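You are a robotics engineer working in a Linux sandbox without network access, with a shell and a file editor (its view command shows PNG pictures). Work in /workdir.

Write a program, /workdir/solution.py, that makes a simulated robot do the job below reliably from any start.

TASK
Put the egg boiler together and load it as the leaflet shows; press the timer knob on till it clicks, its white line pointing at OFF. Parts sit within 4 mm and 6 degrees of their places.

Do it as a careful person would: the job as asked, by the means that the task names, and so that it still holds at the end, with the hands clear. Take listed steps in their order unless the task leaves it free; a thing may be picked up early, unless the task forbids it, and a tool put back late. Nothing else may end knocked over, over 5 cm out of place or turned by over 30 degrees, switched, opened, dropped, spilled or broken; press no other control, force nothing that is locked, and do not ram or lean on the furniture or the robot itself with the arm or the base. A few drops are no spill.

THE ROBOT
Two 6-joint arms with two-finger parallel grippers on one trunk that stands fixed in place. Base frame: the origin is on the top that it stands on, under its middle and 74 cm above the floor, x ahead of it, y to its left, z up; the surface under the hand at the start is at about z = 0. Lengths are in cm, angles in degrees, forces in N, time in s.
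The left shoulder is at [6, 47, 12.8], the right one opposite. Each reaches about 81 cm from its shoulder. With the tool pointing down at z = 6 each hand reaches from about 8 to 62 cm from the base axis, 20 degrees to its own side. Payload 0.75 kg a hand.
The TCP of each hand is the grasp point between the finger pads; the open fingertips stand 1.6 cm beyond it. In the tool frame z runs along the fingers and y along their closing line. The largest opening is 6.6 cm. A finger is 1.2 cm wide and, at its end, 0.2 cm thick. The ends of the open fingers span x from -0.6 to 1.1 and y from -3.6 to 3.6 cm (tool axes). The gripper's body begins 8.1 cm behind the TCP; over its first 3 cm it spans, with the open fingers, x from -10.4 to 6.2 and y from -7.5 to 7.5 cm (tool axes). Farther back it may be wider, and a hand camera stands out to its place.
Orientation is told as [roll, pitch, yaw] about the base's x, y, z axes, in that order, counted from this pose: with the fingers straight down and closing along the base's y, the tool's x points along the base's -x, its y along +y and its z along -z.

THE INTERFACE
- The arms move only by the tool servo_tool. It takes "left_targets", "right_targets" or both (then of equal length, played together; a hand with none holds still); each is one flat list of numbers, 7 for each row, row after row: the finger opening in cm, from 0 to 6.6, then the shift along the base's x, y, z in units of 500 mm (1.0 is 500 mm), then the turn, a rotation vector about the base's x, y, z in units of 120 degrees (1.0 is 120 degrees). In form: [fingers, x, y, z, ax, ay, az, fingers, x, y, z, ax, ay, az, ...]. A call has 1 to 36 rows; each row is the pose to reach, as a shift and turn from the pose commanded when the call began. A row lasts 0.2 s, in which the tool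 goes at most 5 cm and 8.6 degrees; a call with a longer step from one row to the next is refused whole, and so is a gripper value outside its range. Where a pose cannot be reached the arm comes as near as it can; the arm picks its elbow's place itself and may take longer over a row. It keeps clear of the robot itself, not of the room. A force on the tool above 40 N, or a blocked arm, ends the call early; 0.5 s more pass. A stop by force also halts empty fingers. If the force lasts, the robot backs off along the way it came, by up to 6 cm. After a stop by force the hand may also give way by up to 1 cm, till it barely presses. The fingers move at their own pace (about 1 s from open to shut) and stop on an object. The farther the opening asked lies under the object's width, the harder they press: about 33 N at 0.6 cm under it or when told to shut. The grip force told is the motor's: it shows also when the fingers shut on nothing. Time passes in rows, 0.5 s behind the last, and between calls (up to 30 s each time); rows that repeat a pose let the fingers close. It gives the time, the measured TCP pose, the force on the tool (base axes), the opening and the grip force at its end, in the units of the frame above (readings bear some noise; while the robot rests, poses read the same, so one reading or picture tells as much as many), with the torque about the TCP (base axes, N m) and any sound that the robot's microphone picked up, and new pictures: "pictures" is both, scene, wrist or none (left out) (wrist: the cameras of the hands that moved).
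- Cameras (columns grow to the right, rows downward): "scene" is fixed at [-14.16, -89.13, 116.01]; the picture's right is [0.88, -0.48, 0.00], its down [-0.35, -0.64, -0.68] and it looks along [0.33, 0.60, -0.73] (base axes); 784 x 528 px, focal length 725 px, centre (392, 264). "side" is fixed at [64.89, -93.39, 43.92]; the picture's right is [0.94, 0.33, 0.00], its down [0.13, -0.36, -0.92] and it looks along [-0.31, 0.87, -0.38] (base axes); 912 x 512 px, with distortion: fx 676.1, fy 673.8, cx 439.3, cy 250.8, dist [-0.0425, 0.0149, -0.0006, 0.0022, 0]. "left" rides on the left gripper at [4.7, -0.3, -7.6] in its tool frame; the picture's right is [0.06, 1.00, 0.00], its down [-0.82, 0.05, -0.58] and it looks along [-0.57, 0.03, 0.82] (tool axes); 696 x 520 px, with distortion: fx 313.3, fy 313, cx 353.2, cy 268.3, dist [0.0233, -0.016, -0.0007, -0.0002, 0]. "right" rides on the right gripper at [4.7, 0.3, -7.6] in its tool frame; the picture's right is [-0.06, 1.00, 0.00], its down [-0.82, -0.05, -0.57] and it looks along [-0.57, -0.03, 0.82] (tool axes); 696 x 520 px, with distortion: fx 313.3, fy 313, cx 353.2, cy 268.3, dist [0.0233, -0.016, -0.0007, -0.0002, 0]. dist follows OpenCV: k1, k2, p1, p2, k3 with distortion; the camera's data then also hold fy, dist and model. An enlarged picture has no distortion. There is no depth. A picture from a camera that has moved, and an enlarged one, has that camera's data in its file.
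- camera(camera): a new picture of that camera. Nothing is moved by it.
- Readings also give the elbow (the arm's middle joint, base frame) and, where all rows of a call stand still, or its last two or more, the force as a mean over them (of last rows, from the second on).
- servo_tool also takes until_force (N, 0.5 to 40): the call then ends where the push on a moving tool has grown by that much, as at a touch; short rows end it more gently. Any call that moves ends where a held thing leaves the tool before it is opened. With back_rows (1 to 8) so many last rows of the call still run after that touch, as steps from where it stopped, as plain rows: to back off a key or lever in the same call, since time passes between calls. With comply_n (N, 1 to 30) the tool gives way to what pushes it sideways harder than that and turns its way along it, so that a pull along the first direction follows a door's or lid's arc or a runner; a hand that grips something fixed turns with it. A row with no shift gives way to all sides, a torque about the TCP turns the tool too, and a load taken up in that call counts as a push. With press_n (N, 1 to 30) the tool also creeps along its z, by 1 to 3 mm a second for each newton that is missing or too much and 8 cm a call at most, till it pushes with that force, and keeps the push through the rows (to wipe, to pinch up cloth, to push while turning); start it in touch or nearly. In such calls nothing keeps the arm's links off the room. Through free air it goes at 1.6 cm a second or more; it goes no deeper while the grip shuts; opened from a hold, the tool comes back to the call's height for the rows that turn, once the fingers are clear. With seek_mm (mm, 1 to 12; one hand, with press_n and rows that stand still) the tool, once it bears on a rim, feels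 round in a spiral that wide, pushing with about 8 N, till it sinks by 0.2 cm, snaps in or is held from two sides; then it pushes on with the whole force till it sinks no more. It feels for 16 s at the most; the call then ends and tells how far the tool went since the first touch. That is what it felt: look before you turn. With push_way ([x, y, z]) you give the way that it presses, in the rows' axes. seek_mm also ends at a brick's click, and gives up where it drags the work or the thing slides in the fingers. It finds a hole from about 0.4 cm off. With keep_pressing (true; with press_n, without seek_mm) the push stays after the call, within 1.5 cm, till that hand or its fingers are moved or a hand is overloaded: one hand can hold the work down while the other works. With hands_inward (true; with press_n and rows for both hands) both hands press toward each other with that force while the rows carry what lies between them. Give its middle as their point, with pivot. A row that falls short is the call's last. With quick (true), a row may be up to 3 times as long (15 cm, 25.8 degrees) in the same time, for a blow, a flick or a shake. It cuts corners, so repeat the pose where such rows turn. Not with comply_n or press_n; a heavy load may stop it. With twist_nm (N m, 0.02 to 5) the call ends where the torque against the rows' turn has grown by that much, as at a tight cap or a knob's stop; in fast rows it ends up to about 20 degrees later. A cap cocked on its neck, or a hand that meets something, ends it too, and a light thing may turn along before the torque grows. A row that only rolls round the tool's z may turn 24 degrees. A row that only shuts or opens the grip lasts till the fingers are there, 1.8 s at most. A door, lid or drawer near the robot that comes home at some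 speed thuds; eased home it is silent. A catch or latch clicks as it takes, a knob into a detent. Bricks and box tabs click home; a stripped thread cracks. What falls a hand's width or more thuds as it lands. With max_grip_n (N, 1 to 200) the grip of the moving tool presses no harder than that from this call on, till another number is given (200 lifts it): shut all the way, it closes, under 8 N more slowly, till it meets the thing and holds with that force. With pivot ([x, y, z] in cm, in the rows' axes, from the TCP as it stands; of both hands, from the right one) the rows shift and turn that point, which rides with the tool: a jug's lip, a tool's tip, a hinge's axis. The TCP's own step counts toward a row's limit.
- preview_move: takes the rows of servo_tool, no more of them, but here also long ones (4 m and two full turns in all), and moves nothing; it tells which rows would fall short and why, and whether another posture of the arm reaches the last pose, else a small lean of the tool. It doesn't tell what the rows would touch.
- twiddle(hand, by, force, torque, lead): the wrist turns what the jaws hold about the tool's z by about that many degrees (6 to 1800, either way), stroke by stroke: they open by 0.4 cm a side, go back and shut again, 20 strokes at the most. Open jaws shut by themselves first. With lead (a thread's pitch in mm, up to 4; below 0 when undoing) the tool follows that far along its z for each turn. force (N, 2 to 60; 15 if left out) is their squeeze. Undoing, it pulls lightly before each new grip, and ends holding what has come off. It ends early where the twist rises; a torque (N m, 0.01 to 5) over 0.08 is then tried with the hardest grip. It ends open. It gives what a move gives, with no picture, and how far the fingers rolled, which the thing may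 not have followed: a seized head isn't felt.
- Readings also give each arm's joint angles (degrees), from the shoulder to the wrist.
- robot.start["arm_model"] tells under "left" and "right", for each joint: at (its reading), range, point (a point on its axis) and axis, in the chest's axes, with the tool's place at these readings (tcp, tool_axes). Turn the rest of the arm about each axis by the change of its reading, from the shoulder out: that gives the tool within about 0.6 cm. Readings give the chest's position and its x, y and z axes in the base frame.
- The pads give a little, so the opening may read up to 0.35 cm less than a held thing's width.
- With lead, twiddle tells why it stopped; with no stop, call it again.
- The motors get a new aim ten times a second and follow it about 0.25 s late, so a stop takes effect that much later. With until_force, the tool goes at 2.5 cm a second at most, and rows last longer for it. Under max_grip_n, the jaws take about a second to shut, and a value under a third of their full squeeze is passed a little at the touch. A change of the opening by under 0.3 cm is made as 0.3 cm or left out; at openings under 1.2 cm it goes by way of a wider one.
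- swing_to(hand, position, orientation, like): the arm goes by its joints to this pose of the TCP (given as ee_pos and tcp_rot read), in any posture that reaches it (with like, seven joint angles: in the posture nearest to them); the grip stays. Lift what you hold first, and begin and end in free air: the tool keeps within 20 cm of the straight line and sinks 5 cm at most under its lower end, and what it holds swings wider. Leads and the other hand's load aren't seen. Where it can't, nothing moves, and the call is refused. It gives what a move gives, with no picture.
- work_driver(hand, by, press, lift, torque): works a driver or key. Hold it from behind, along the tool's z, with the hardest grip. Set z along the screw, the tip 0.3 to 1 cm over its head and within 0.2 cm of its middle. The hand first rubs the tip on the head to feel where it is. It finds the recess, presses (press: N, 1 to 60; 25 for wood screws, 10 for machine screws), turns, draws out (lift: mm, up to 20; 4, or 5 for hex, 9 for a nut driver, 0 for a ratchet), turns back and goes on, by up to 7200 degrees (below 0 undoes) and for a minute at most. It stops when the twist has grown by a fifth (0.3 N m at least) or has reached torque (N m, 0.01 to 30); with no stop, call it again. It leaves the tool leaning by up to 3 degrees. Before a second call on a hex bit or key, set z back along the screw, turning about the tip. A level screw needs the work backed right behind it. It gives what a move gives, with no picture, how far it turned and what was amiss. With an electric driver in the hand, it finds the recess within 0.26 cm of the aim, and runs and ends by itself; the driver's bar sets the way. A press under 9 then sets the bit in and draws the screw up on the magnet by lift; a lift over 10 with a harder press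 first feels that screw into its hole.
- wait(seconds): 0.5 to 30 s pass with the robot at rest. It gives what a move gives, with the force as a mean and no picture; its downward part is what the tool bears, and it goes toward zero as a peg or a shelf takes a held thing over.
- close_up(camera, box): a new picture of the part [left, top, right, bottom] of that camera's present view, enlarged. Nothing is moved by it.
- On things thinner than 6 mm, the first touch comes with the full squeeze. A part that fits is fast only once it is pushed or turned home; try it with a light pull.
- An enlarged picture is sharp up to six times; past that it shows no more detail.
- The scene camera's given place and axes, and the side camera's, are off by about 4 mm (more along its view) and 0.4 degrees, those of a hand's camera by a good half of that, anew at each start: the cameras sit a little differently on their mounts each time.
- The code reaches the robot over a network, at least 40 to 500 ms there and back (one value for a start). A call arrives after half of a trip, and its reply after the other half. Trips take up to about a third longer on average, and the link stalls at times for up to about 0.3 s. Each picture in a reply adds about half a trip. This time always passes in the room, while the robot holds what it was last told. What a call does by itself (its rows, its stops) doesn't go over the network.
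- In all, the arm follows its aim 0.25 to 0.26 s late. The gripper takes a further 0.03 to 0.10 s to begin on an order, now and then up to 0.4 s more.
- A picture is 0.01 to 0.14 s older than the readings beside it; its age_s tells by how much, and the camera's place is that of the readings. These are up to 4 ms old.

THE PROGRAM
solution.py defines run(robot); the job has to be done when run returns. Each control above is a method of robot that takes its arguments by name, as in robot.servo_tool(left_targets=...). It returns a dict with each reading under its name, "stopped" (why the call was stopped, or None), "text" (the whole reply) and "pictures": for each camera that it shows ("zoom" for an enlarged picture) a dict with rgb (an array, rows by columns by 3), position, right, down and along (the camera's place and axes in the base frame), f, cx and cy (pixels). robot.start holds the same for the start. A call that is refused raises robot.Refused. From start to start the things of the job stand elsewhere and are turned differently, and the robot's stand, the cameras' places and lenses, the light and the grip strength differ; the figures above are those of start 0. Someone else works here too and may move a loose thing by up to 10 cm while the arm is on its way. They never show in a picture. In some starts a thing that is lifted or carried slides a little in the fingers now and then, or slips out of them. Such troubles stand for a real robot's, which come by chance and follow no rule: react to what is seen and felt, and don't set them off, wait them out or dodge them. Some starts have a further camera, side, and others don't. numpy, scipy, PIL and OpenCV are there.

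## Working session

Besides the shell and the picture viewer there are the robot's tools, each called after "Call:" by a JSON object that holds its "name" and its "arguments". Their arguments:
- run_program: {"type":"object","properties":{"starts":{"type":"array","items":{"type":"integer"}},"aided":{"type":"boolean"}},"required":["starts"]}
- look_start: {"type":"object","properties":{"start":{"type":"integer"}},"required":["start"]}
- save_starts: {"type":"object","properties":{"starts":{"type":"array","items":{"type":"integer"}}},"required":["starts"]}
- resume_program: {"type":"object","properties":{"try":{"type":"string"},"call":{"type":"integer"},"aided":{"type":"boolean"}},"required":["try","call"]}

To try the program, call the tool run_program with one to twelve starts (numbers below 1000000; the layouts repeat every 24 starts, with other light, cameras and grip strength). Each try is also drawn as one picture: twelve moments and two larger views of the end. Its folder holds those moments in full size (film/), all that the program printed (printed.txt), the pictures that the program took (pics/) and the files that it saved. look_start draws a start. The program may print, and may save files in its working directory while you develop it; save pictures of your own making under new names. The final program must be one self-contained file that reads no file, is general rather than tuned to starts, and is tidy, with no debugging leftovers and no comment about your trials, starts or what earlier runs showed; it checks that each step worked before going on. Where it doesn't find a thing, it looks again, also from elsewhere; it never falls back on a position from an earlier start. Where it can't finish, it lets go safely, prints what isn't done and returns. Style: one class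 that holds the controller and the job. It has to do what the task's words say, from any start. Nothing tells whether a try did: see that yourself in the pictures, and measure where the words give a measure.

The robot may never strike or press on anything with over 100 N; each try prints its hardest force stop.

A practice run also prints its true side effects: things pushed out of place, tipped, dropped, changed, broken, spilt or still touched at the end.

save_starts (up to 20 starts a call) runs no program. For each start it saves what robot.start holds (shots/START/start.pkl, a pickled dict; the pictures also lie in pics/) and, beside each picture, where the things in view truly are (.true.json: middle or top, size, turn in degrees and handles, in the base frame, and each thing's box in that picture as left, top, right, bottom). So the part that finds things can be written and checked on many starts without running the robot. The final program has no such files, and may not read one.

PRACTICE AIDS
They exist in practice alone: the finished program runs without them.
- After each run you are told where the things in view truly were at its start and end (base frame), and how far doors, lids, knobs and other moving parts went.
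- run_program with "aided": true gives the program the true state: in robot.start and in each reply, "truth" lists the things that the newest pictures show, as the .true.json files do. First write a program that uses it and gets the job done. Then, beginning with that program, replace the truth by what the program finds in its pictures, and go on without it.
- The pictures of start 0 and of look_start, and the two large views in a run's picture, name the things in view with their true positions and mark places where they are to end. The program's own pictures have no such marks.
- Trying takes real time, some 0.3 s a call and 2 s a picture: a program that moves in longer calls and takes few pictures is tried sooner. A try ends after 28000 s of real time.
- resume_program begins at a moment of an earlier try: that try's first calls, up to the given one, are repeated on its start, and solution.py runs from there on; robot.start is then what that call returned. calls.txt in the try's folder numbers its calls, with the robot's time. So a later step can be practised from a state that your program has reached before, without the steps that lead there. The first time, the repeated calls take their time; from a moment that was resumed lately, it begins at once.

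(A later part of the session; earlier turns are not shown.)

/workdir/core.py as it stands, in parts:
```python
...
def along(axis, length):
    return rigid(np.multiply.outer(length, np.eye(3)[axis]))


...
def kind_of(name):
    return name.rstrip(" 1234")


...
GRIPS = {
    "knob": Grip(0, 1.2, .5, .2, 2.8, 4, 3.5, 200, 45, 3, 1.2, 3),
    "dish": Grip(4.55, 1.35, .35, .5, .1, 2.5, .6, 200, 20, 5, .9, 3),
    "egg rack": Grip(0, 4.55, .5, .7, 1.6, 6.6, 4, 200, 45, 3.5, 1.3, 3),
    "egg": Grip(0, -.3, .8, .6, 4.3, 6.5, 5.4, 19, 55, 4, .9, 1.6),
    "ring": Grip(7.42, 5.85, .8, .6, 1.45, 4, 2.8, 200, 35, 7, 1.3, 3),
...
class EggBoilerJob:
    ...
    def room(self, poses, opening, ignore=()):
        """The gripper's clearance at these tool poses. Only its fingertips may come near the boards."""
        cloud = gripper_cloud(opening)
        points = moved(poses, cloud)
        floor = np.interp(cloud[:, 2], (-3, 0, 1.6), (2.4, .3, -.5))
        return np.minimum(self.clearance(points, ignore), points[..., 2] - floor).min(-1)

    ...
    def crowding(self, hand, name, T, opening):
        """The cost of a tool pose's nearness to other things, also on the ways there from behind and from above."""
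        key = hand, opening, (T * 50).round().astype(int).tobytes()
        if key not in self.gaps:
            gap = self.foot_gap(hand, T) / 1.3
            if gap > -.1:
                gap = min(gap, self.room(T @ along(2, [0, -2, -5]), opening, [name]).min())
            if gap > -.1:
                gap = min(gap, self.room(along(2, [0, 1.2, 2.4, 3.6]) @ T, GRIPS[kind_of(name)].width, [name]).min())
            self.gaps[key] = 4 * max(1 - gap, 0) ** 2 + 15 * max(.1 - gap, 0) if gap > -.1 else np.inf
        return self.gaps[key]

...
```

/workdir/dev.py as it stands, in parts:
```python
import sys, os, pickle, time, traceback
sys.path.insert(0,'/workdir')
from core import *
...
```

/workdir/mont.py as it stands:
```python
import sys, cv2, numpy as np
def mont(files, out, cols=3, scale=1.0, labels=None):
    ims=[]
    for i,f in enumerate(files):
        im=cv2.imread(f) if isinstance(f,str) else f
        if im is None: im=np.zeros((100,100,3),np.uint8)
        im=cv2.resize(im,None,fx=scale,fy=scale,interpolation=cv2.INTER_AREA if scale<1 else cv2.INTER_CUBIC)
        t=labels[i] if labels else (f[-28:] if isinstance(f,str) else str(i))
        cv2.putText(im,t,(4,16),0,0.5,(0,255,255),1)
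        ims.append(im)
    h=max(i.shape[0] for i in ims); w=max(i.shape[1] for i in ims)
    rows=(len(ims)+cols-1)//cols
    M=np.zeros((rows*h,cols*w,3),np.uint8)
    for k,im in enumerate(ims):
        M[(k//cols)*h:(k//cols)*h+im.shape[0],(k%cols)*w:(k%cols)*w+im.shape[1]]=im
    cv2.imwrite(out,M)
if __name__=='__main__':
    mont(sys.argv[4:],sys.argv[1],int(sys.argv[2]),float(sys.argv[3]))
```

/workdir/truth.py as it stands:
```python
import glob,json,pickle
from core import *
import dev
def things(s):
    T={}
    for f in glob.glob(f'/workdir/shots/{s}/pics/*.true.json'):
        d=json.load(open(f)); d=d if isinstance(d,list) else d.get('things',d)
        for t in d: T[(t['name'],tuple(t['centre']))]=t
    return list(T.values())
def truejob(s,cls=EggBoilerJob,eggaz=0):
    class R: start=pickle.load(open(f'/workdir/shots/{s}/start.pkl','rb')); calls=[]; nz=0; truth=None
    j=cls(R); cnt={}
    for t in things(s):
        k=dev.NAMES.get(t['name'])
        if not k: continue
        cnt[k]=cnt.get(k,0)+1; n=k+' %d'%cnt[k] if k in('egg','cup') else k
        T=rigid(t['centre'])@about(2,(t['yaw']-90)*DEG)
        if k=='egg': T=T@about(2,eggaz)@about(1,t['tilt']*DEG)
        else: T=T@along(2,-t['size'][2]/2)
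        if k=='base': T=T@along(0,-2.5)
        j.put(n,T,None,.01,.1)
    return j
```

```bash
cd /workdir; sed -n 316,345p runs/026_start48/printed.txt | cut -c1-240; echo; sed -n 714,735p runs/026_start56/printed.txt | cut -c1-200; echo;  grep -n "INSTALL\|MOVE" runs/026_start56/printed.txt | cut -c1-80 | tr '\n' ';'; cat fin.py
```

```text
[197 z87] track left 87 egg 4 True [0.91] err [0.15 0.16 0.16] tilt 93.5/93
[197 z87]   placed: egg 4 in base [ 3.29 -3.26  9.17] turn [ 43.68 -36.92]
[200 z87] glide () [1.9  0.13 0.13 0.07] left [0.03 0.03 0.09] [-0.24 -0.19  0.18] F [-1.8, 0.7, 2.5]
[201 z87] fingers (0, 19) 3.99 19.1
[202 z87] glide (1,) [1.8  0.12] left [ 0.03 -0.05  0.17] [-0.12 -0.03 -0.03] F [0.6, -0.8, -6.9]
[203 z88] track left 88 egg 4 True [0.89] err [0.12 0.21 0.09] tilt 94.5/95
[203 z88]   in hand: shift [ 0.48  0.   -0.24] turn [-0.24 -1.39 -0.25] | egg 4 in base [ 3.83 -3.6  11.8 ] turn [ 43.55 -36.97]
[205 z88] travel left [42.64 -2.35 12.22] q [-48.  39.  79. -75.  20. -91.] miss [-0.    0.11 -0.27] 7.9s cpu 0.1
[206 z89] track left 89 base True [0.86] err [ 0.32  0.19 -0.01] tilt 0.0/0 yaw 0.5
[206 z89] track left 89 egg rack True [0.57, 0.84] err [0.14 0.24 0.04] tilt 0.2/0 yaw 0.2
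[206 z89] track left 89 egg 4 True [0.88] err [0.16 0.25 0.18] tilt 0.2/0
[207 z90] track right90 base True [0.77] err [ 0.33  0.18 -0.01] tilt 0.1/0 yaw 0.5
[207 z90] track right90 egg rack True [0.74] err [0.17 0.19 0.03] tilt 0.3/0 yaw 0.4
[207 z90] track right90 egg 4 True [0.45, 0.47] err [0.24 0.16 0.11] tilt 0.5/0
[207 z90]   in hand: shift [ 0.49 -0.   -0.24] turn [-0.55 -1.24 -0.19] | egg 4 in base [-3.26  3.11 13.31] turn [-0.55  0.11] TRUE [-3.35  3.   13.2 ] tilt 0 yaw -144.0
[208 z90] glide (0.3, 1, 0.6) [1.34] left [-0.41  0.17 -2.36] [ 2.09  0.88 -0.39] F [-0.1, 3.4, 15.7]
[209 z91] track left 91 base True [0.85] err [ 0.31  0.2  -0.01] tilt 0.1/0 yaw 0.5
[209 z91] track left 91 egg rack True [0.85] err [0.22 0.22 0.03] tilt 0.3/0 yaw 0.3
[209 z91] track left 91 egg 4 True [0.88] err [0.32 0.23 0.06] tilt 2.3/2
[210 z92] track right92 base True [0.76] err [ 0.31  0.2  -0.01] tilt 0.1/0 yaw 0.5
[210 z92] track right92 egg rack True [0.76] err [0.2  0.19 0.03] tilt 0.3/0 yaw 0.4
[210 z92] track right92 egg 4 True [0.46, 0.46] err [0.29 0.2  0.05] tilt 2.5/2
[210 z92]   in hand: shift [ 0.5  -0.   -0.26] turn [-0.52 -1.08 -0.19] | egg 4 in base [-3.42  3.17 13.46] turn [ 1.13 -2.1 ] TRUE [-3.45  3.1  13.4 ] tilt 2 yaw -144.0
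Trying again: something is in the way of the egg 4.
[210 z92] RECOVER egg 4
[211 z92] FOLLOW False []
[211 z92] glide (1, 1) [1.8] left [ 0.58 -0.37  2.71] [-2.44 -0.65  0.63] F [0.7, -0.5, -6.7]
[213 z92] travel left [36.7   3.2  12.63] q [-60.  28.  80.  16.  40. -25.] miss [ 0.36  0.19 -1.36] 7.6s cpu 0.1
[214 z92] glide (0.2, 2, 0.6) [2.55 0.2 ] left [ 0.12  0.18 -0.01] [-0.02  0.31  0.58] F [1.0, -1.1, 4.5]
[215 z92] fingers (6.5,) 6.47 0.0

[478 z184] track right184 base True [0.81] err [ 0.57 -0.05 -0.02] tilt 0.1/0 yaw 0.4
[478 z184] track right184 cup rack True [0.75] err [0.55 0.03 0.02] tilt 0.2/0 yaw -0.6
[478 z184] track right184 cup 2 True [0.9] err [ 0.53 -0.07 -0.04] tilt 0.7/0
[478 z184]   placed: cup 2 in base [-0.09  4.07 12.18] turn [ 0.57 -0.03] misfit 0.24 TRUE [-0.13  4.05 13.6 ] tilt 0 yaw -10.0
[478 z184] MOVE cup 1
[478 z184] ROUTE cup 1 left z [ 0.23 -0.18 -0.96] y [0.64 0.77 0.01]  [44.01 19.88  2.61]
[479 z184] travel left [42.64 20.96  9.83] q [-36.  22.  91.   2.  50.   5.] miss [ 0.08  0.07 -0.66] 7.5s cpu 0.0
[480 z185] track left 185 cup 1 True [0.91] err [ 0.54  0.06 -0.07] tilt 0.4/0
[483 z185] glide (0.25,) [2.67 0.27 0.32 0.08] left [ 0.07 -0.   -0.06] [-0.05 -0.02  0.03] F [0.8, 1.0, -6.3]
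[484 z186] track left 186 cup 1 False [0.0, 0.0] err [-6.36  4.16 -0.07] tilt 0.4/0
Trying again: the cup 1 is not where it was.
[484 z186] RECOVER cup 1
[484 z186] LOCATE cup 1
[485 z186] travel left [39.91 23.02 29.22] q [-37.  24.  49.   3. 107.  -1.] miss [ 0.2   0.02 -0.36] 3.9s cpu 0.0
[486 z187] find left 187 cup 1 True [0.87, 0.2, 0.13, 0.87, 0.21, 0.14, 0.23] err [ 0.57 -0.1  -0.31] tilt 1.3/0
[487 z188] find left 188 cup 1 True [0.91] err [ 0.57 -0.09 -0.52] tilt 0.6/0
[488 z188] travel left [37.07  3.48 30.79] q [-56.  35.  35.   3.  87.  -1.] miss [0.   0.2  0.11] 4.8s cpu 0.0
[489 z189] track left 189 base True [0.59] err [ 0.57 -0.06 -0.02] tilt 0.1/0 yaw 0.4
[489 z189] track left 189 cup rack True [0.93] err [0.55 0.05 0.03] tilt 0.1/0 yaw -0.5
[489 z189] track left 189 cup 2 True [0.9] err [ 0.53 -0.06 -0.03] tilt 0.5/0
[490 z190] track right190 base True [0.85] err [ 0.57 -0.05 -0.02] tilt 0.1/0 yaw 0.4
[490 z190] track right190 cup rack True [0.77] err [0.56 0.05 0.03] tilt 0.1/0 yaw -0.7

93:[51 z34] INSTALL knob call 51 clock 104.5;94:[51 z34] MOVE knob;155:[101 z49] INSTALL dish call 101 clock 194.6;156:[101 z49] MOVE dish;197:[131 z60] INSTALL egg rack call 131 clock 249.2;198:[131 z60] MOVE egg rack;239:[159 z71] INSTALL egg call 159 clock 293.3;240:[159 z71] MOVE egg 4;287:[188 z82] MOVE egg 4;337:[221 z93] MOVE egg 1;401:[263 z108] INSTALL egg rack call 263 clock 516.5;402:[263 z108] MOVE egg rack;458:[310 z123] MOVE egg 2;519:[345 z137] MOVE egg 3;588:[386 z151] INSTALL ring call 386 clock 776.5;589:[386 z151] MOVE ring;629:[417 z162] INSTALL cup rack call 417 clock 828.6;630:[417 z162] MOVE cup rack;674:[447 z173] INSTALL cup call 447 clock 876.9;675:[447 z173] MOVE cup 2;718:[478 z184] MOVE cup 1;738:[490 z190] MOVE cup 1;785:[521 z201] INSTALL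 lid call 521 clock 1002.6;786:[521 z201] MOVE lid;# fin.py RUN: true final offsets (base frame) per kind from the DONE lines
import re,glob,sys,numpy as np
NOM={'knob':[(10.83,0)],'egg':[(a,b) for a in(3.1,-3.1) for b in(3.1,-3.1)],'cup':[(0,4.1),(0,-4.1)]}
for d in sorted(glob.glob('runs/%03d_*'%int(sys.argv[1]))):
    o=[]
    for l in open(d+'/printed.txt'):
        m=re.search(r'DONE (.*?) in base \[(.*?)\].*misfit (\S+) TRUE \[(.*?)\] tilt (\S+) yaw (\S+)',l)
        if m:
            k=m[1].rstrip(' 1234'); t=np.array(m[4].split(),float); e=min(np.hypot(*(t[:2]-n)) for n in NOM.get(k,[(0,0)]))
            y='' if k not in('knob','egg rack','cup rack') else '/%+d'%((float(m[6])+45)%90-45)
            o.append('%s %02d%s%s'%(k.replace('egg rack','ER').replace('cup rack','CR')[:2],e*100,y,'t'+m[5] if float(m[5])>1 else ''))
    print(d[9:].ljust(8),' '.join(o))
```

```bash
cd /workdir; sed -n 355,404p runs/026_start56/printed.txt | grep -v "track.*base" | cut -c1-220; grep -n "^21[01] \|^20[78] " runs/026_start48/calls.txt | cut -c1-400; ls -la runs/026_start48/
```

```text
[235 z98]   in hand: shift [ 0.04 -0.01 -0.36] turn [ 0.04 -0.15 -0.06] | egg 1 in base [ 3.32  2.65 12.89] turn [0.19 0.14] TRUE [ 3.25  2.79 12.6 ] tilt 0 yaw -160.0
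[236 z98] glide (0.3, 1, 0.6) [1.1] left [-0.03  0.11  0.02] [0.43 0.28 0.02] F [0.8, -2.8, 3.9]
[237 z99] track left 99 egg rack True [0.54, 0.58] err [0.62 0.18 0.05] tilt 0.4/0 yaw 0.4
[237 z99] track left 99 egg 1 True [0.9] err [0.5  0.06 0.37] tilt 0.6/0
[238 z100] track right100 egg rack True [0.17, 0.8] err [ 0.4  -0.06  0.05] tilt 0.4/0 yaw 0.3
[238 z100]   in hand: shift [ 0.04 -0.01 -0.37] turn [-0.22 -0.26 -0.21] | egg 1 in base [ 3.2   3.09 11.08] turn [ 0.14 -0.62] TRUE [ 3.16  3.19 10.7 ] tilt 0 yaw -161.0
[241 z100] glide (0.1, 5, 0.6) [0.57 0.32 0.29 0.07] left [ 0.03 -0.02 -0.11] [-0.24 -0.28  0.07] F [-6.4, 16.5, -2.3]
[242 z100] glide (0, 1, 0.6) [0.55] left [-0.02  0.17 -0.43] [0.13 0.16 0.24] F [1.0, -1.5, 4.4]
[243 z101] track left 101 egg rack True [0.56, 0.56] err [0.7  0.16 0.05] tilt 0.4/0 yaw -0.5
[243 z101] track left 101 egg 1 True [0.91] err [0.54 0.05 0.27] tilt 0.5/0
[244 z102] track right102 egg rack True [0.2, 0.74] err [ 0.55 -0.04  0.05] tilt 0.4/0 yaw -0.5
[244 z102]   in hand: shift [ 0.04 -0.01 -0.37] turn [-0.55 -0.09 -0.36] | egg 1 in base [3.31 3.15 9.78] turn [ 0.35 -0.35] TRUE [3.26 3.19 9.5 ] tilt 0 yaw -161.0
[245 z102] glide (0.3, 1, 0.6) [0.83] left [ 0.1  -0.06  0.55] [-0.13  0.21  0.04] F [0.7, -0.3, -7.1]
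[246 z103] track left 103 egg rack True [0.6, 0.61] err [0.65 0.18 0.05] tilt 0.4/0 yaw -0.4
[246 z103] track left 103 egg 1 True [0.91] err [0.52 0.03 0.26] tilt 0.2/1
[247 z104] track right104 egg rack True [0.41, 0.74] err [0.54 0.01 0.05] tilt 0.4/0 yaw -0.3
[247 z104]   in hand: shift [ 0.05 -0.01 -0.38] turn [-0.8  -0.08 -0.47] | egg 1 in base [ 3.33  2.96 10.57] turn [ 0.16 -0.06] TRUE [ 3.25  2.99 10.4 ] tilt 1 yaw -160.0
[250 z104] glide (0.1, 5, 0.6) [0.3  0.35 0.25 0.06] left [ 0.01 -0.04 -0.07] [-0.13 -0.14 -0.17] F [3.5, -11.4, 0.0]
[251 z104] glide (0, 1, 0.6) [0.52] left [-0.05  0.03 -0.41] [ 0.29  0.18 -0.33] F [-2.0, 3.5, 6.2]
[252 z105] track left 105 egg rack True [0.57, 0.58] err [0.66 0.21 0.05] tilt 0.4/0 yaw 0.0
[252 z105] track left 105 egg 1 True [0.9] err [0.51 0.09 0.34] tilt 0.5/1
[253 z106] track right106 egg rack True [0.2, 0.64] err [ 0.46 -0.08  0.05] tilt 0.4/0 yaw -0.3
[253 z106]   in hand: shift [ 0.05 -0.   -0.38] turn [-0.93  0.08 -0.56] | egg 1 in base [3.14 3.   9.75] turn [ 0.38 -0.34] TRUE [3.05 3.09 9.4 ] tilt 1 yaw -160.0
[257 z106] glide (0.07, 4, 0.6) [0.35 0.39 0.39 0.34] left [-0.16  0.07 -0.49] [ 0.32  0.38 -0.06] F [2.3, -1.7, 13.8]
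[258 z106] fingers (5.4,) 5.29 0.1
[259 z106] FOLLOW False []
[260 z106] glide (1, 2) [2.91 1.83] left [ 0.35  0.13 -0.59] [ 0.29 -0.14  0.29] F [-1.2, 0.2, -4.9]
[261 z106] travel left [36.85  4.41 27.88] q [-55.  31.  45.   3.  82.  -1.] miss [-0.02 -0.19 -0.89] 5.9s cpu 0.0
[262 z107] track left 107 egg rack True [0.26, 0.67] err [0.52 0.06 0.05] tilt 0.4/0 yaw -0.4
[262 z107] track left 107 egg 1 True [0.9] err [0.58 0.04 0.07] tilt 3.3/3
[262 z107] track left 107 egg 4 True [0.89] err [0.61 0.02 0.15] tilt 1.0/0
[263 z108] track right108 egg rack True [0.64, 0.63] err [0.51 0.05 0.04] tilt 0.4/0 yaw -0.5
[263 z108] track right108 egg 1 True [0.93] err [0.54 0.03 0.05] tilt 3.3/3
[263 z108] track right108 egg 4 True [0.74] err [ 0.59 -0.03  0.11] tilt 0.5/0
[263 z108]   placed: egg 1 in base [3.5  2.95 9.27] turn [1.68 2.78] misfit 0.54 TRUE [3.45 2.98 9.2 ] tilt 3 yaw -168.0
[263 z108]   placed: egg 4 in base [-2.74  3.37  9.21] turn [0.3  0.22] misfit 0.18 TRUE [-2.74  3.29  9.1 ] tilt 0 yaw -93.0
[263 z108] INSTALL egg rack call 263 clock 516.5
[263 z108] MOVE egg rack
[263 z108] ROUTE egg rack right z [ 0.02  0.36 -0.93] y [-1.    0.04 -0.01]  [42.59 -1.26  9.64]
[264 z108] travel left [30.21 15.75 26.91] q [-53.  -7.  98.   1.  48.   0.] miss [ 0.01 -0.23 -0.47] 5.4s cpu 0.0
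207:207 385.5 s close_up
208:208 388.1 s servo_tool
210:210 388.9 s close_up
211:211 391.4 s servo_tool
total 30256
drwxr-xr-x  2 agent agent    4096 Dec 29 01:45 .
drwxr-xr-x 93 agent agent    4096 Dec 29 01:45 ..
-rw-r--r--  1 agent agent   11226 Jan  1  1970 calls.txt
-rw-r--r--  1 agent agent 3668381 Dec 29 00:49 ck_119.pkl
-rw-r--r--  1 agent agent 3670351 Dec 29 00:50 ck_143.pkl
-rw-r--r--  1 agent agent 3668213 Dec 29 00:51 ck_167.pkl
-rw-r--r--  1 agent agent 3674203 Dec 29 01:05 ck_374.pkl
-rw-r--r--  1 agent agent 3668392 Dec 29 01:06 ck_401.pkl
-rw-r--r--  1 agent agent 3668222 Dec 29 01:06 ck_425.pkl
-rw-r--r--  1 agent agent 3670002 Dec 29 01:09 ck_485.pkl
-rw-r--r--  1 agent agent 3667618 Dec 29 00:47 ck_49.pkl
-rw-r--r--  1 agent agent 1502680 Jan  1  1970 film.png
-rw-r--r--  1 agent agent   80066 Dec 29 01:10 printed.txt
-rw-r--r--  1 agent agent      82 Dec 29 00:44 solution.py
```

```bash
cd /workdir; cat > solution.py <<'E'
def run(robot):
    print(robot.start["text"][:1500])
    for c in ("scene","side","right","left"):
        try: robot.camera(camera=c)
        except Exception as e: print(c,e)
    robot.close_up(camera="scene",box=[250,120,560,330])
E
```

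```text
(no output)
```

Call:
{"name": "resume_program", "arguments": {"try": "026_start48", "call": 208}}

```text
start 48: the program ran to its end; ended at 390 s after 5 calls; force stops 0; side effects: eb egg2 is still touched; eb rack is still touched; picture: runs/027_start48/film.png
truly, at the start (base frame, cm): egg boiler base middle [37.0, 0.0, 3.9], turned -90.0 degrees; water dish middle [26.2, -39.7, 1.6], turned 11.0 degrees; red egg rack middle [29.3, 19.5, 3.4], turned -90.0 degrees; white egg middle [19.3, 47.0, 2.1], turned -174.0 degrees; white egg middle [31.9, 40.4, 4.3], turned -90.0 degrees; white egg middle [17.3, 30.6, 2.2], turned 89.0 degrees; white egg middle [31.9, 33.6, 4.3], turned -90.0 degrees; steam ring middle [50.9, 42.9, 4.0], turned -137.0 degrees; white cup rack middle [27.4, -19.5, 3.1], turned -90.0 degrees; poaching cup middle [43.5, 21.0, 2.2], turned -90.0 degrees; poaching cup middle [45.2, 13.2, 2.2], turned 102.0 degrees; boiler lid middle [50.6, -36.0, 5.0], turned 55.0 degrees; timer knob middle [40.7, -12.2, 1.7], turned -37.0 degrees; green drying board middle [37.5, 28.0, 1.2], turned -90.0 degrees; green drying board middle [35.7, -27.7, 0.4], turned -90.0 degrees; egg boiler leaflet middle [66.6, -1.6, 13.3], turned -90.0 degrees
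truly, at the end (base frame, cm): egg boiler base middle [36.9, 0.1, 3.9], turned -91.0 degrees; water dish middle [39.4, 0.0, 4.8], turned 90.0 degrees; red egg rack middle [39.5, 0.1, 9.6], turned -91.0 degrees; white egg middle [19.3, 47.0, 2.1], turned -174.0 degrees; white egg middle [31.9, 40.4, 4.3], turned -90.0 degrees; white egg middle [42.8, -3.1, 13.4], turned 125.0 degrees; white egg middle [31.9, 33.6, 4.3], turned -90.0 degrees; steam ring middle [50.9, 42.9, 4.0], turned -137.0 degrees; white cup rack middle [27.4, -19.5, 3.1], turned -90.0 degrees; poaching cup middle [43.5, 21.0, 2.2], turned -90.0 degrees; poaching cup middle [45.2, 13.2, 2.2], turned 102.0 degrees; boiler lid middle [50.6, -36.0, 5.0], turned 55.0 degrees; timer knob middle [28.7, 0.3, 3.9], turned -91.0 degrees; egg boiler leaflet middle [66.6, -1.6, 13.3], turned -90.0 degrees; green drying board middle [35.7, -27.7, 0.4], turned -90.0 degrees; green drying board middle [37.5, 28.0, 1.2], turned -90.0 degrees
clock: 388.1
left_ee_pos: [42.48, -2.93, 12.44]
left_tcp_rot: [-5.7, 61.0, 103.7]
left_force: [0.4, 4.3, 15.7]
left_moment: [0.35, 0.68, -0.26]
left_gripper_width: 3.99
left_finger_force: 19.1
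left_joint angles: [47.8, 27.4, 0.0, 91.8, 85.9, 19.3, 80.1]
left_elbow: [18.8, 32.9, 36.69]
right_ee_pos: [27.59, -17.25, 27.11]
right_tcp_rot: [-0.1, -40.4, 51.7]
right_force: [-0.5, -0.7, -1.0]
right_moment: [0.0, 0.01, 0.04]
right_gripper_width: 6.61
right_finger_force: 0.1
right_joint angles: [55.3, -22.8, 0.0, 113.7, -3.2, 48.9, 4.8]
right_elbow: [2.5, -52.1, 42.82]
left joints allow a turn about the tool's z of: [250.0, -100.0]
chest position: [0.0, 0.01, 12.81]
chest axes: [[1.0, 0.0, 0.0002], [0.0, 1.0, 0.0], [-0.0002, 0.0, 1.0]]
```

```bash
cd /workdir; ls runs/027_start48/pics; python3 mont.py view/a.png 2 1 $(ls runs/027_start48/pics/*.png | tail -5)
```

```text
247_scene.json
247_scene.png
248_side.json
248_side.png
249_right.json
249_right.png
250_left.json
250_left.png
251_zoom.json
251_zoom.png
```

View /workdir/view/a.png

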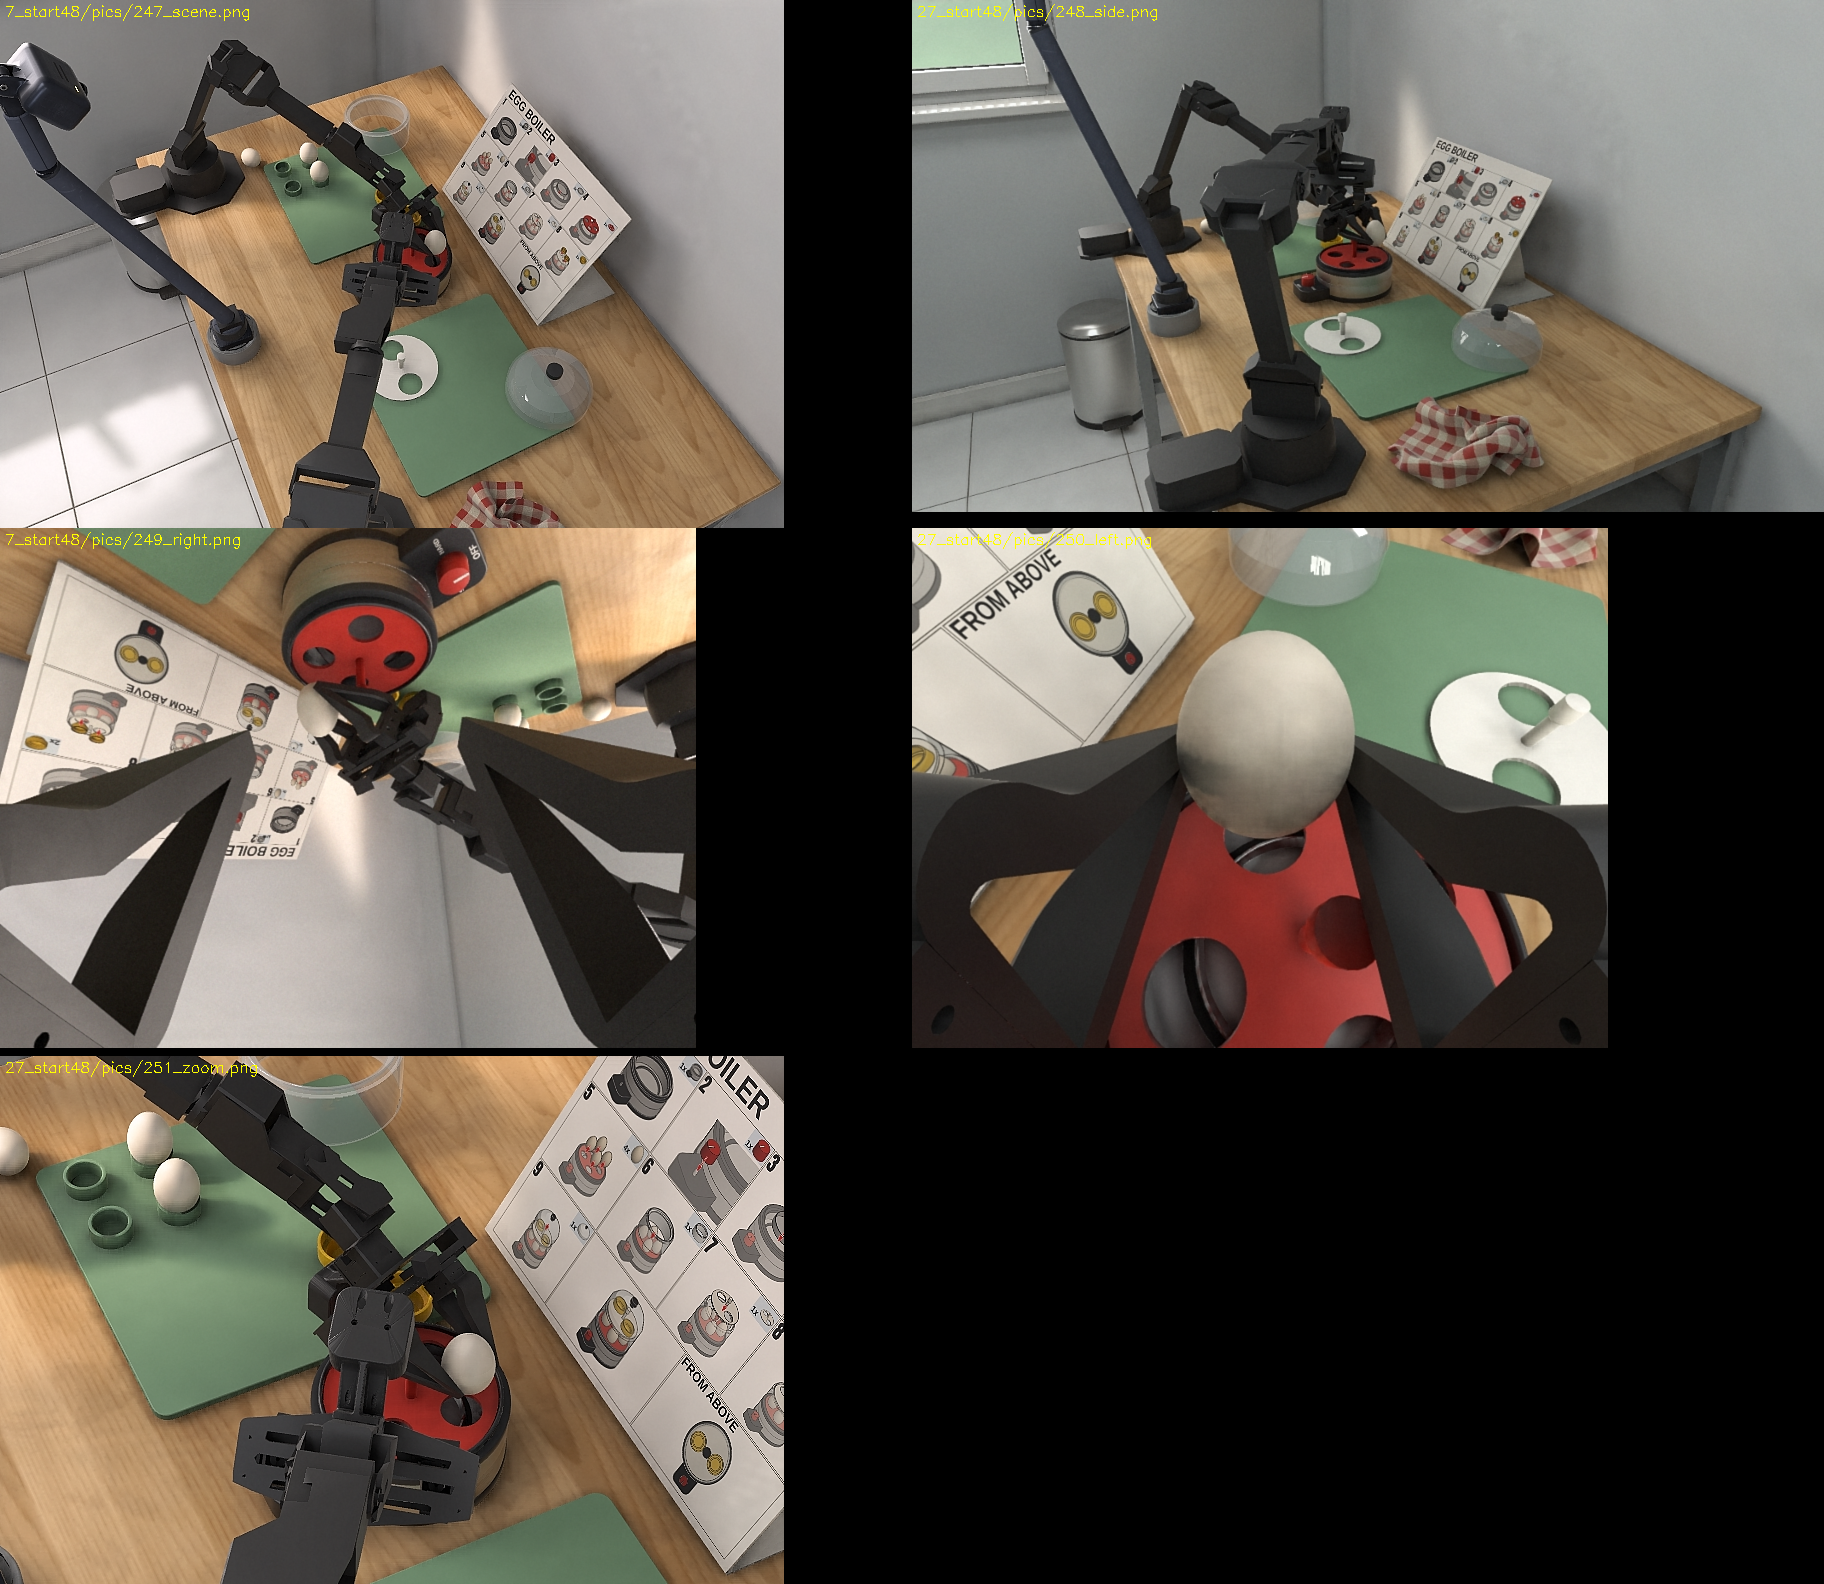

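```bash
cd /workdir; cp core.py core_v10.py; (OMP_NUM_THREADS=1 timeout 550 python3 t2.py 40,200 -e 0 2 5 8 10 16 23 > /tmp/before.txt 2>&1 &) ; mkdir -p /tmp/alt; cp t2.py truth.py dev.py /tmp/alt/; sed -i "s#sys.path.insert(0,'/workdir')##" /tmp/alt/dev.py; python3 - <<'E'
s=open('/workdir/core.py').read()
a='''self.room(along(2, [0, 1.2, 2.4, 3.6]) @ T, GRIPS[kind_of(name)].width, [name]).min())'''
assert a in s
s=s.replace(a,'''self.room(along(2, [0, 1, 2, 3, 4]) @ T, .93 * GRIPS[kind_of(name)].width, [name]).min())''')
open('/tmp/alt/core.py','w').write(s)
E
cd /tmp/alt; OMP_NUM_THREADS=1 timeout 550 python3 t2.py 40,200 -e 0 2 5 8 10 16 23 > /tmp/after.txt 2>&1; sleep 5; paste -d'\n' /tmp/before.txt /tmp/after.txt | cut -c1-250
```

```text
40 0 egg 1 l 5.9 21>31 +0.4 sk0.5 (45s) STOP89 r 1.6 36>54 +0.6 | egg 3 l 0.2 2>2 +0.6 (43s) STOP89 l 1.5 36>54 +0.6
40 0 egg 1 l 6.1 21>31 +0.4 sk0.5 (46s) STOP89 r 1.6 36>54 +0.6 | egg 3 l 1.9 31>59 +0.6
40 2 egg 1 l 5.4 48>41 +-0.0 (23s)
40 2 egg 1 l 5.5 48>41 +-0.0 (29s)
40 5 egg 1 l 4.5 16>17 +0.5 sk1.0 (48s) STOP89 l 1.7 36>54 +0.6
40 5 egg 1 l 4.5 16>17 +0.5 sk1.0 (51s) STOP89 l 1.7 36>54 +0.6
40 8 egg 1 l 6.5 31>32 +0.3 sk1.0 (39s) STOP89 l 1.8 36>54 +0.6
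40 8 egg 1 l 6.5 31>32 +0.3 sk1.0 (41s) STOP89 l 1.8 36>54 +0.6
40 10 egg 1 l 3.1 21>31 +0.5 sk0.3 (65s) STOP89 r 1.7 36>54 +0.6 | egg 2 l 2.4 42>46 +0.6
40 10 egg 1 l 3.1 21>31 +0.5 sk0.3 (68s) STOP89 r 2.0 36>54 +0.6 | egg 2 l 2.4 42>46 +0.6
40 16 egg 2 l 1.5 21>53 +0.6
40 16 egg 2 l 1.5 21>53 +0.6
40 23 egg 4 l 2.2 42>53 +0.6
40 23 egg 4 l 2.5 42>53 +0.6
200 0 egg 1 l 11.7 21>22 +-0.0 sk1.0 (47s) STOP89 l 1.7 36>54 +0.6 | egg 3 l 2.9 42>48 +0.6
200 0 egg 1 l 11.7 21>22 +-0.0 sk1.0 (47s) STOP89 l 1.7 36>54 +0.6 | egg 3 l 2.9 42>48 +0.6
200 2 egg 1 l 3.9 21>21 +0.6 sk0.5 (51s) STOP89 l 1.5 36>54 +0.6
200 2 egg 1 l 3.9 21>21 +0.6 sk0.5 (56s) STOP89 l 1.5 36>54 +0.6
200 5 egg 1 l 4.4 16>15 +0.6 sk0.9 (24s) STOP89 r 1.5 36>54 +0.6
200 5 egg 1 l 4.4 16>15 +0.6 sk0.9 (24s) STOP89 r 1.5 36>54 +0.6
200 8 egg 1 l 6.2 21>13 +0.4 sk0.5 (17s) STOP89 l 1.5 36>54 +0.6
200 8 egg 1 l 6.2 21>13 +0.4 sk0.5 (18s) STOP89 l 1.5 36>54 +0.6
200 10 egg 1 l 3.1 21>15 +0.3 (33s) STOP65 r 1.8 42>23 +0.5 | egg 2 l 0.9 5>28 +0.5 (38s) STOP65 r 1.6 48>17 +0.3
200 10 egg 1 l 3.4 21>10 +0.3 (35s) STOP89 l 1.6 36>54 +0.6 | egg 2 l 1.0 5>28 +0.5 (44s) STOP65 r 1.6 48>17 +0.3
200 16 egg 2 l 1.4 31>43 +0.6
200 16 egg 2 l 1.4 31>43 +0.6

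200 23 egg 4 l 0.3 21>9 +0.5 (41s) STOP65 l 1.8 2>63 +0.6
```

```bash
cd /workdir; cp /tmp/alt/core.py core.py; grep -n "scene" core.py; python3 -m pyflakes core.py 2>&1 | head; awk 'length>120{n++} length>130{print FILENAME": "FNR": "length} END{print n" lines >120"}' core.py; python3 - <<'E'
import re
s=open('/workdir/core.py').read()
names=set(re.findall(r'def (\w+)',s))|set(re.findall(r'^([A-Z_]+) =',s,re.M))|set(re.findall(r'self\.(\w+)',s))
print([n for n in names if len(re.findall(r'\b'+n+r'\b',s))<2])
E
awk 'length>120{print FNR": "$0}' core.py
```

```text
284:        self.lens = {name: robot.start["pictures"][name] for name in HANDS + ("scene",)}
python3.13: No module named pyflakes
12 lines >120
['__init__']
173:         solid([(6.67, 6.2), (8.35, 6.2), (8.35, 7), (7.65, 7), (7.65, 7.8), (7.45, 7.8), (7.45, 7), (6.67, 7)], "black"),
498:         inner, outer = (channels(self.sample(view["image"], pixels + grid + side * (step + 1) * out)) for side in (-1, 1))
658:         ground = np.stack(np.meshgrid(np.arange(6, 68, cell), np.arange(-62, 62, cell), [level], indexing="ij"), -1)[:, :, 0]
728:                     T = self.likeliest(view, name, self.pose(name) @ about(2, np.arange(0, 360 / turns, 3) * DEG), .1)[0]
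744:         return min(self.in_view(view, moved(self.pose(name), np.concatenate(group))).mean() for group in groups if group)
879:         points = moved(self.chain(hand, self.solve(hand, poses))[-1], gripper_cloud(6.6)) - self.shoulder[hand] * (1, 1, 0)
884:         load, other = self.held(hand), moved(self.pose(other_of(hand)), np.array([(0, 0, -4), (-2, 0, -11), (0, 0, -20)]))
886:         points, gaps = moved(poses, gripper_cloud(opening)), np.minimum(self.room(poses, opening), self.foot_gap(hand, poses) + 1)
1025:             np.arange(0, 360, 10) * DEG, leans * (1 + np.abs(leans)) / 2 * grip.lean * DEG, np.unique([grip.r, -grip.r])))
1038:         return self.strain(hand, poses) + .3 * ways + lean_of(poses @ about(1, np.pi)) ** 2 / 2 + 15 * poses[..., 2, 1] ** 2
1181:             elif norm(turn_of(inv(planned) @ self.pose(name))) < 8 * DEG and norm((planned - self.pose(name))[:3, 3]) < 1.5:
1429:         for step in (self.survey, self.assemble, lambda: self.put_back(self.hand), *(partial(self.park, h) for h in HANDS)):
```

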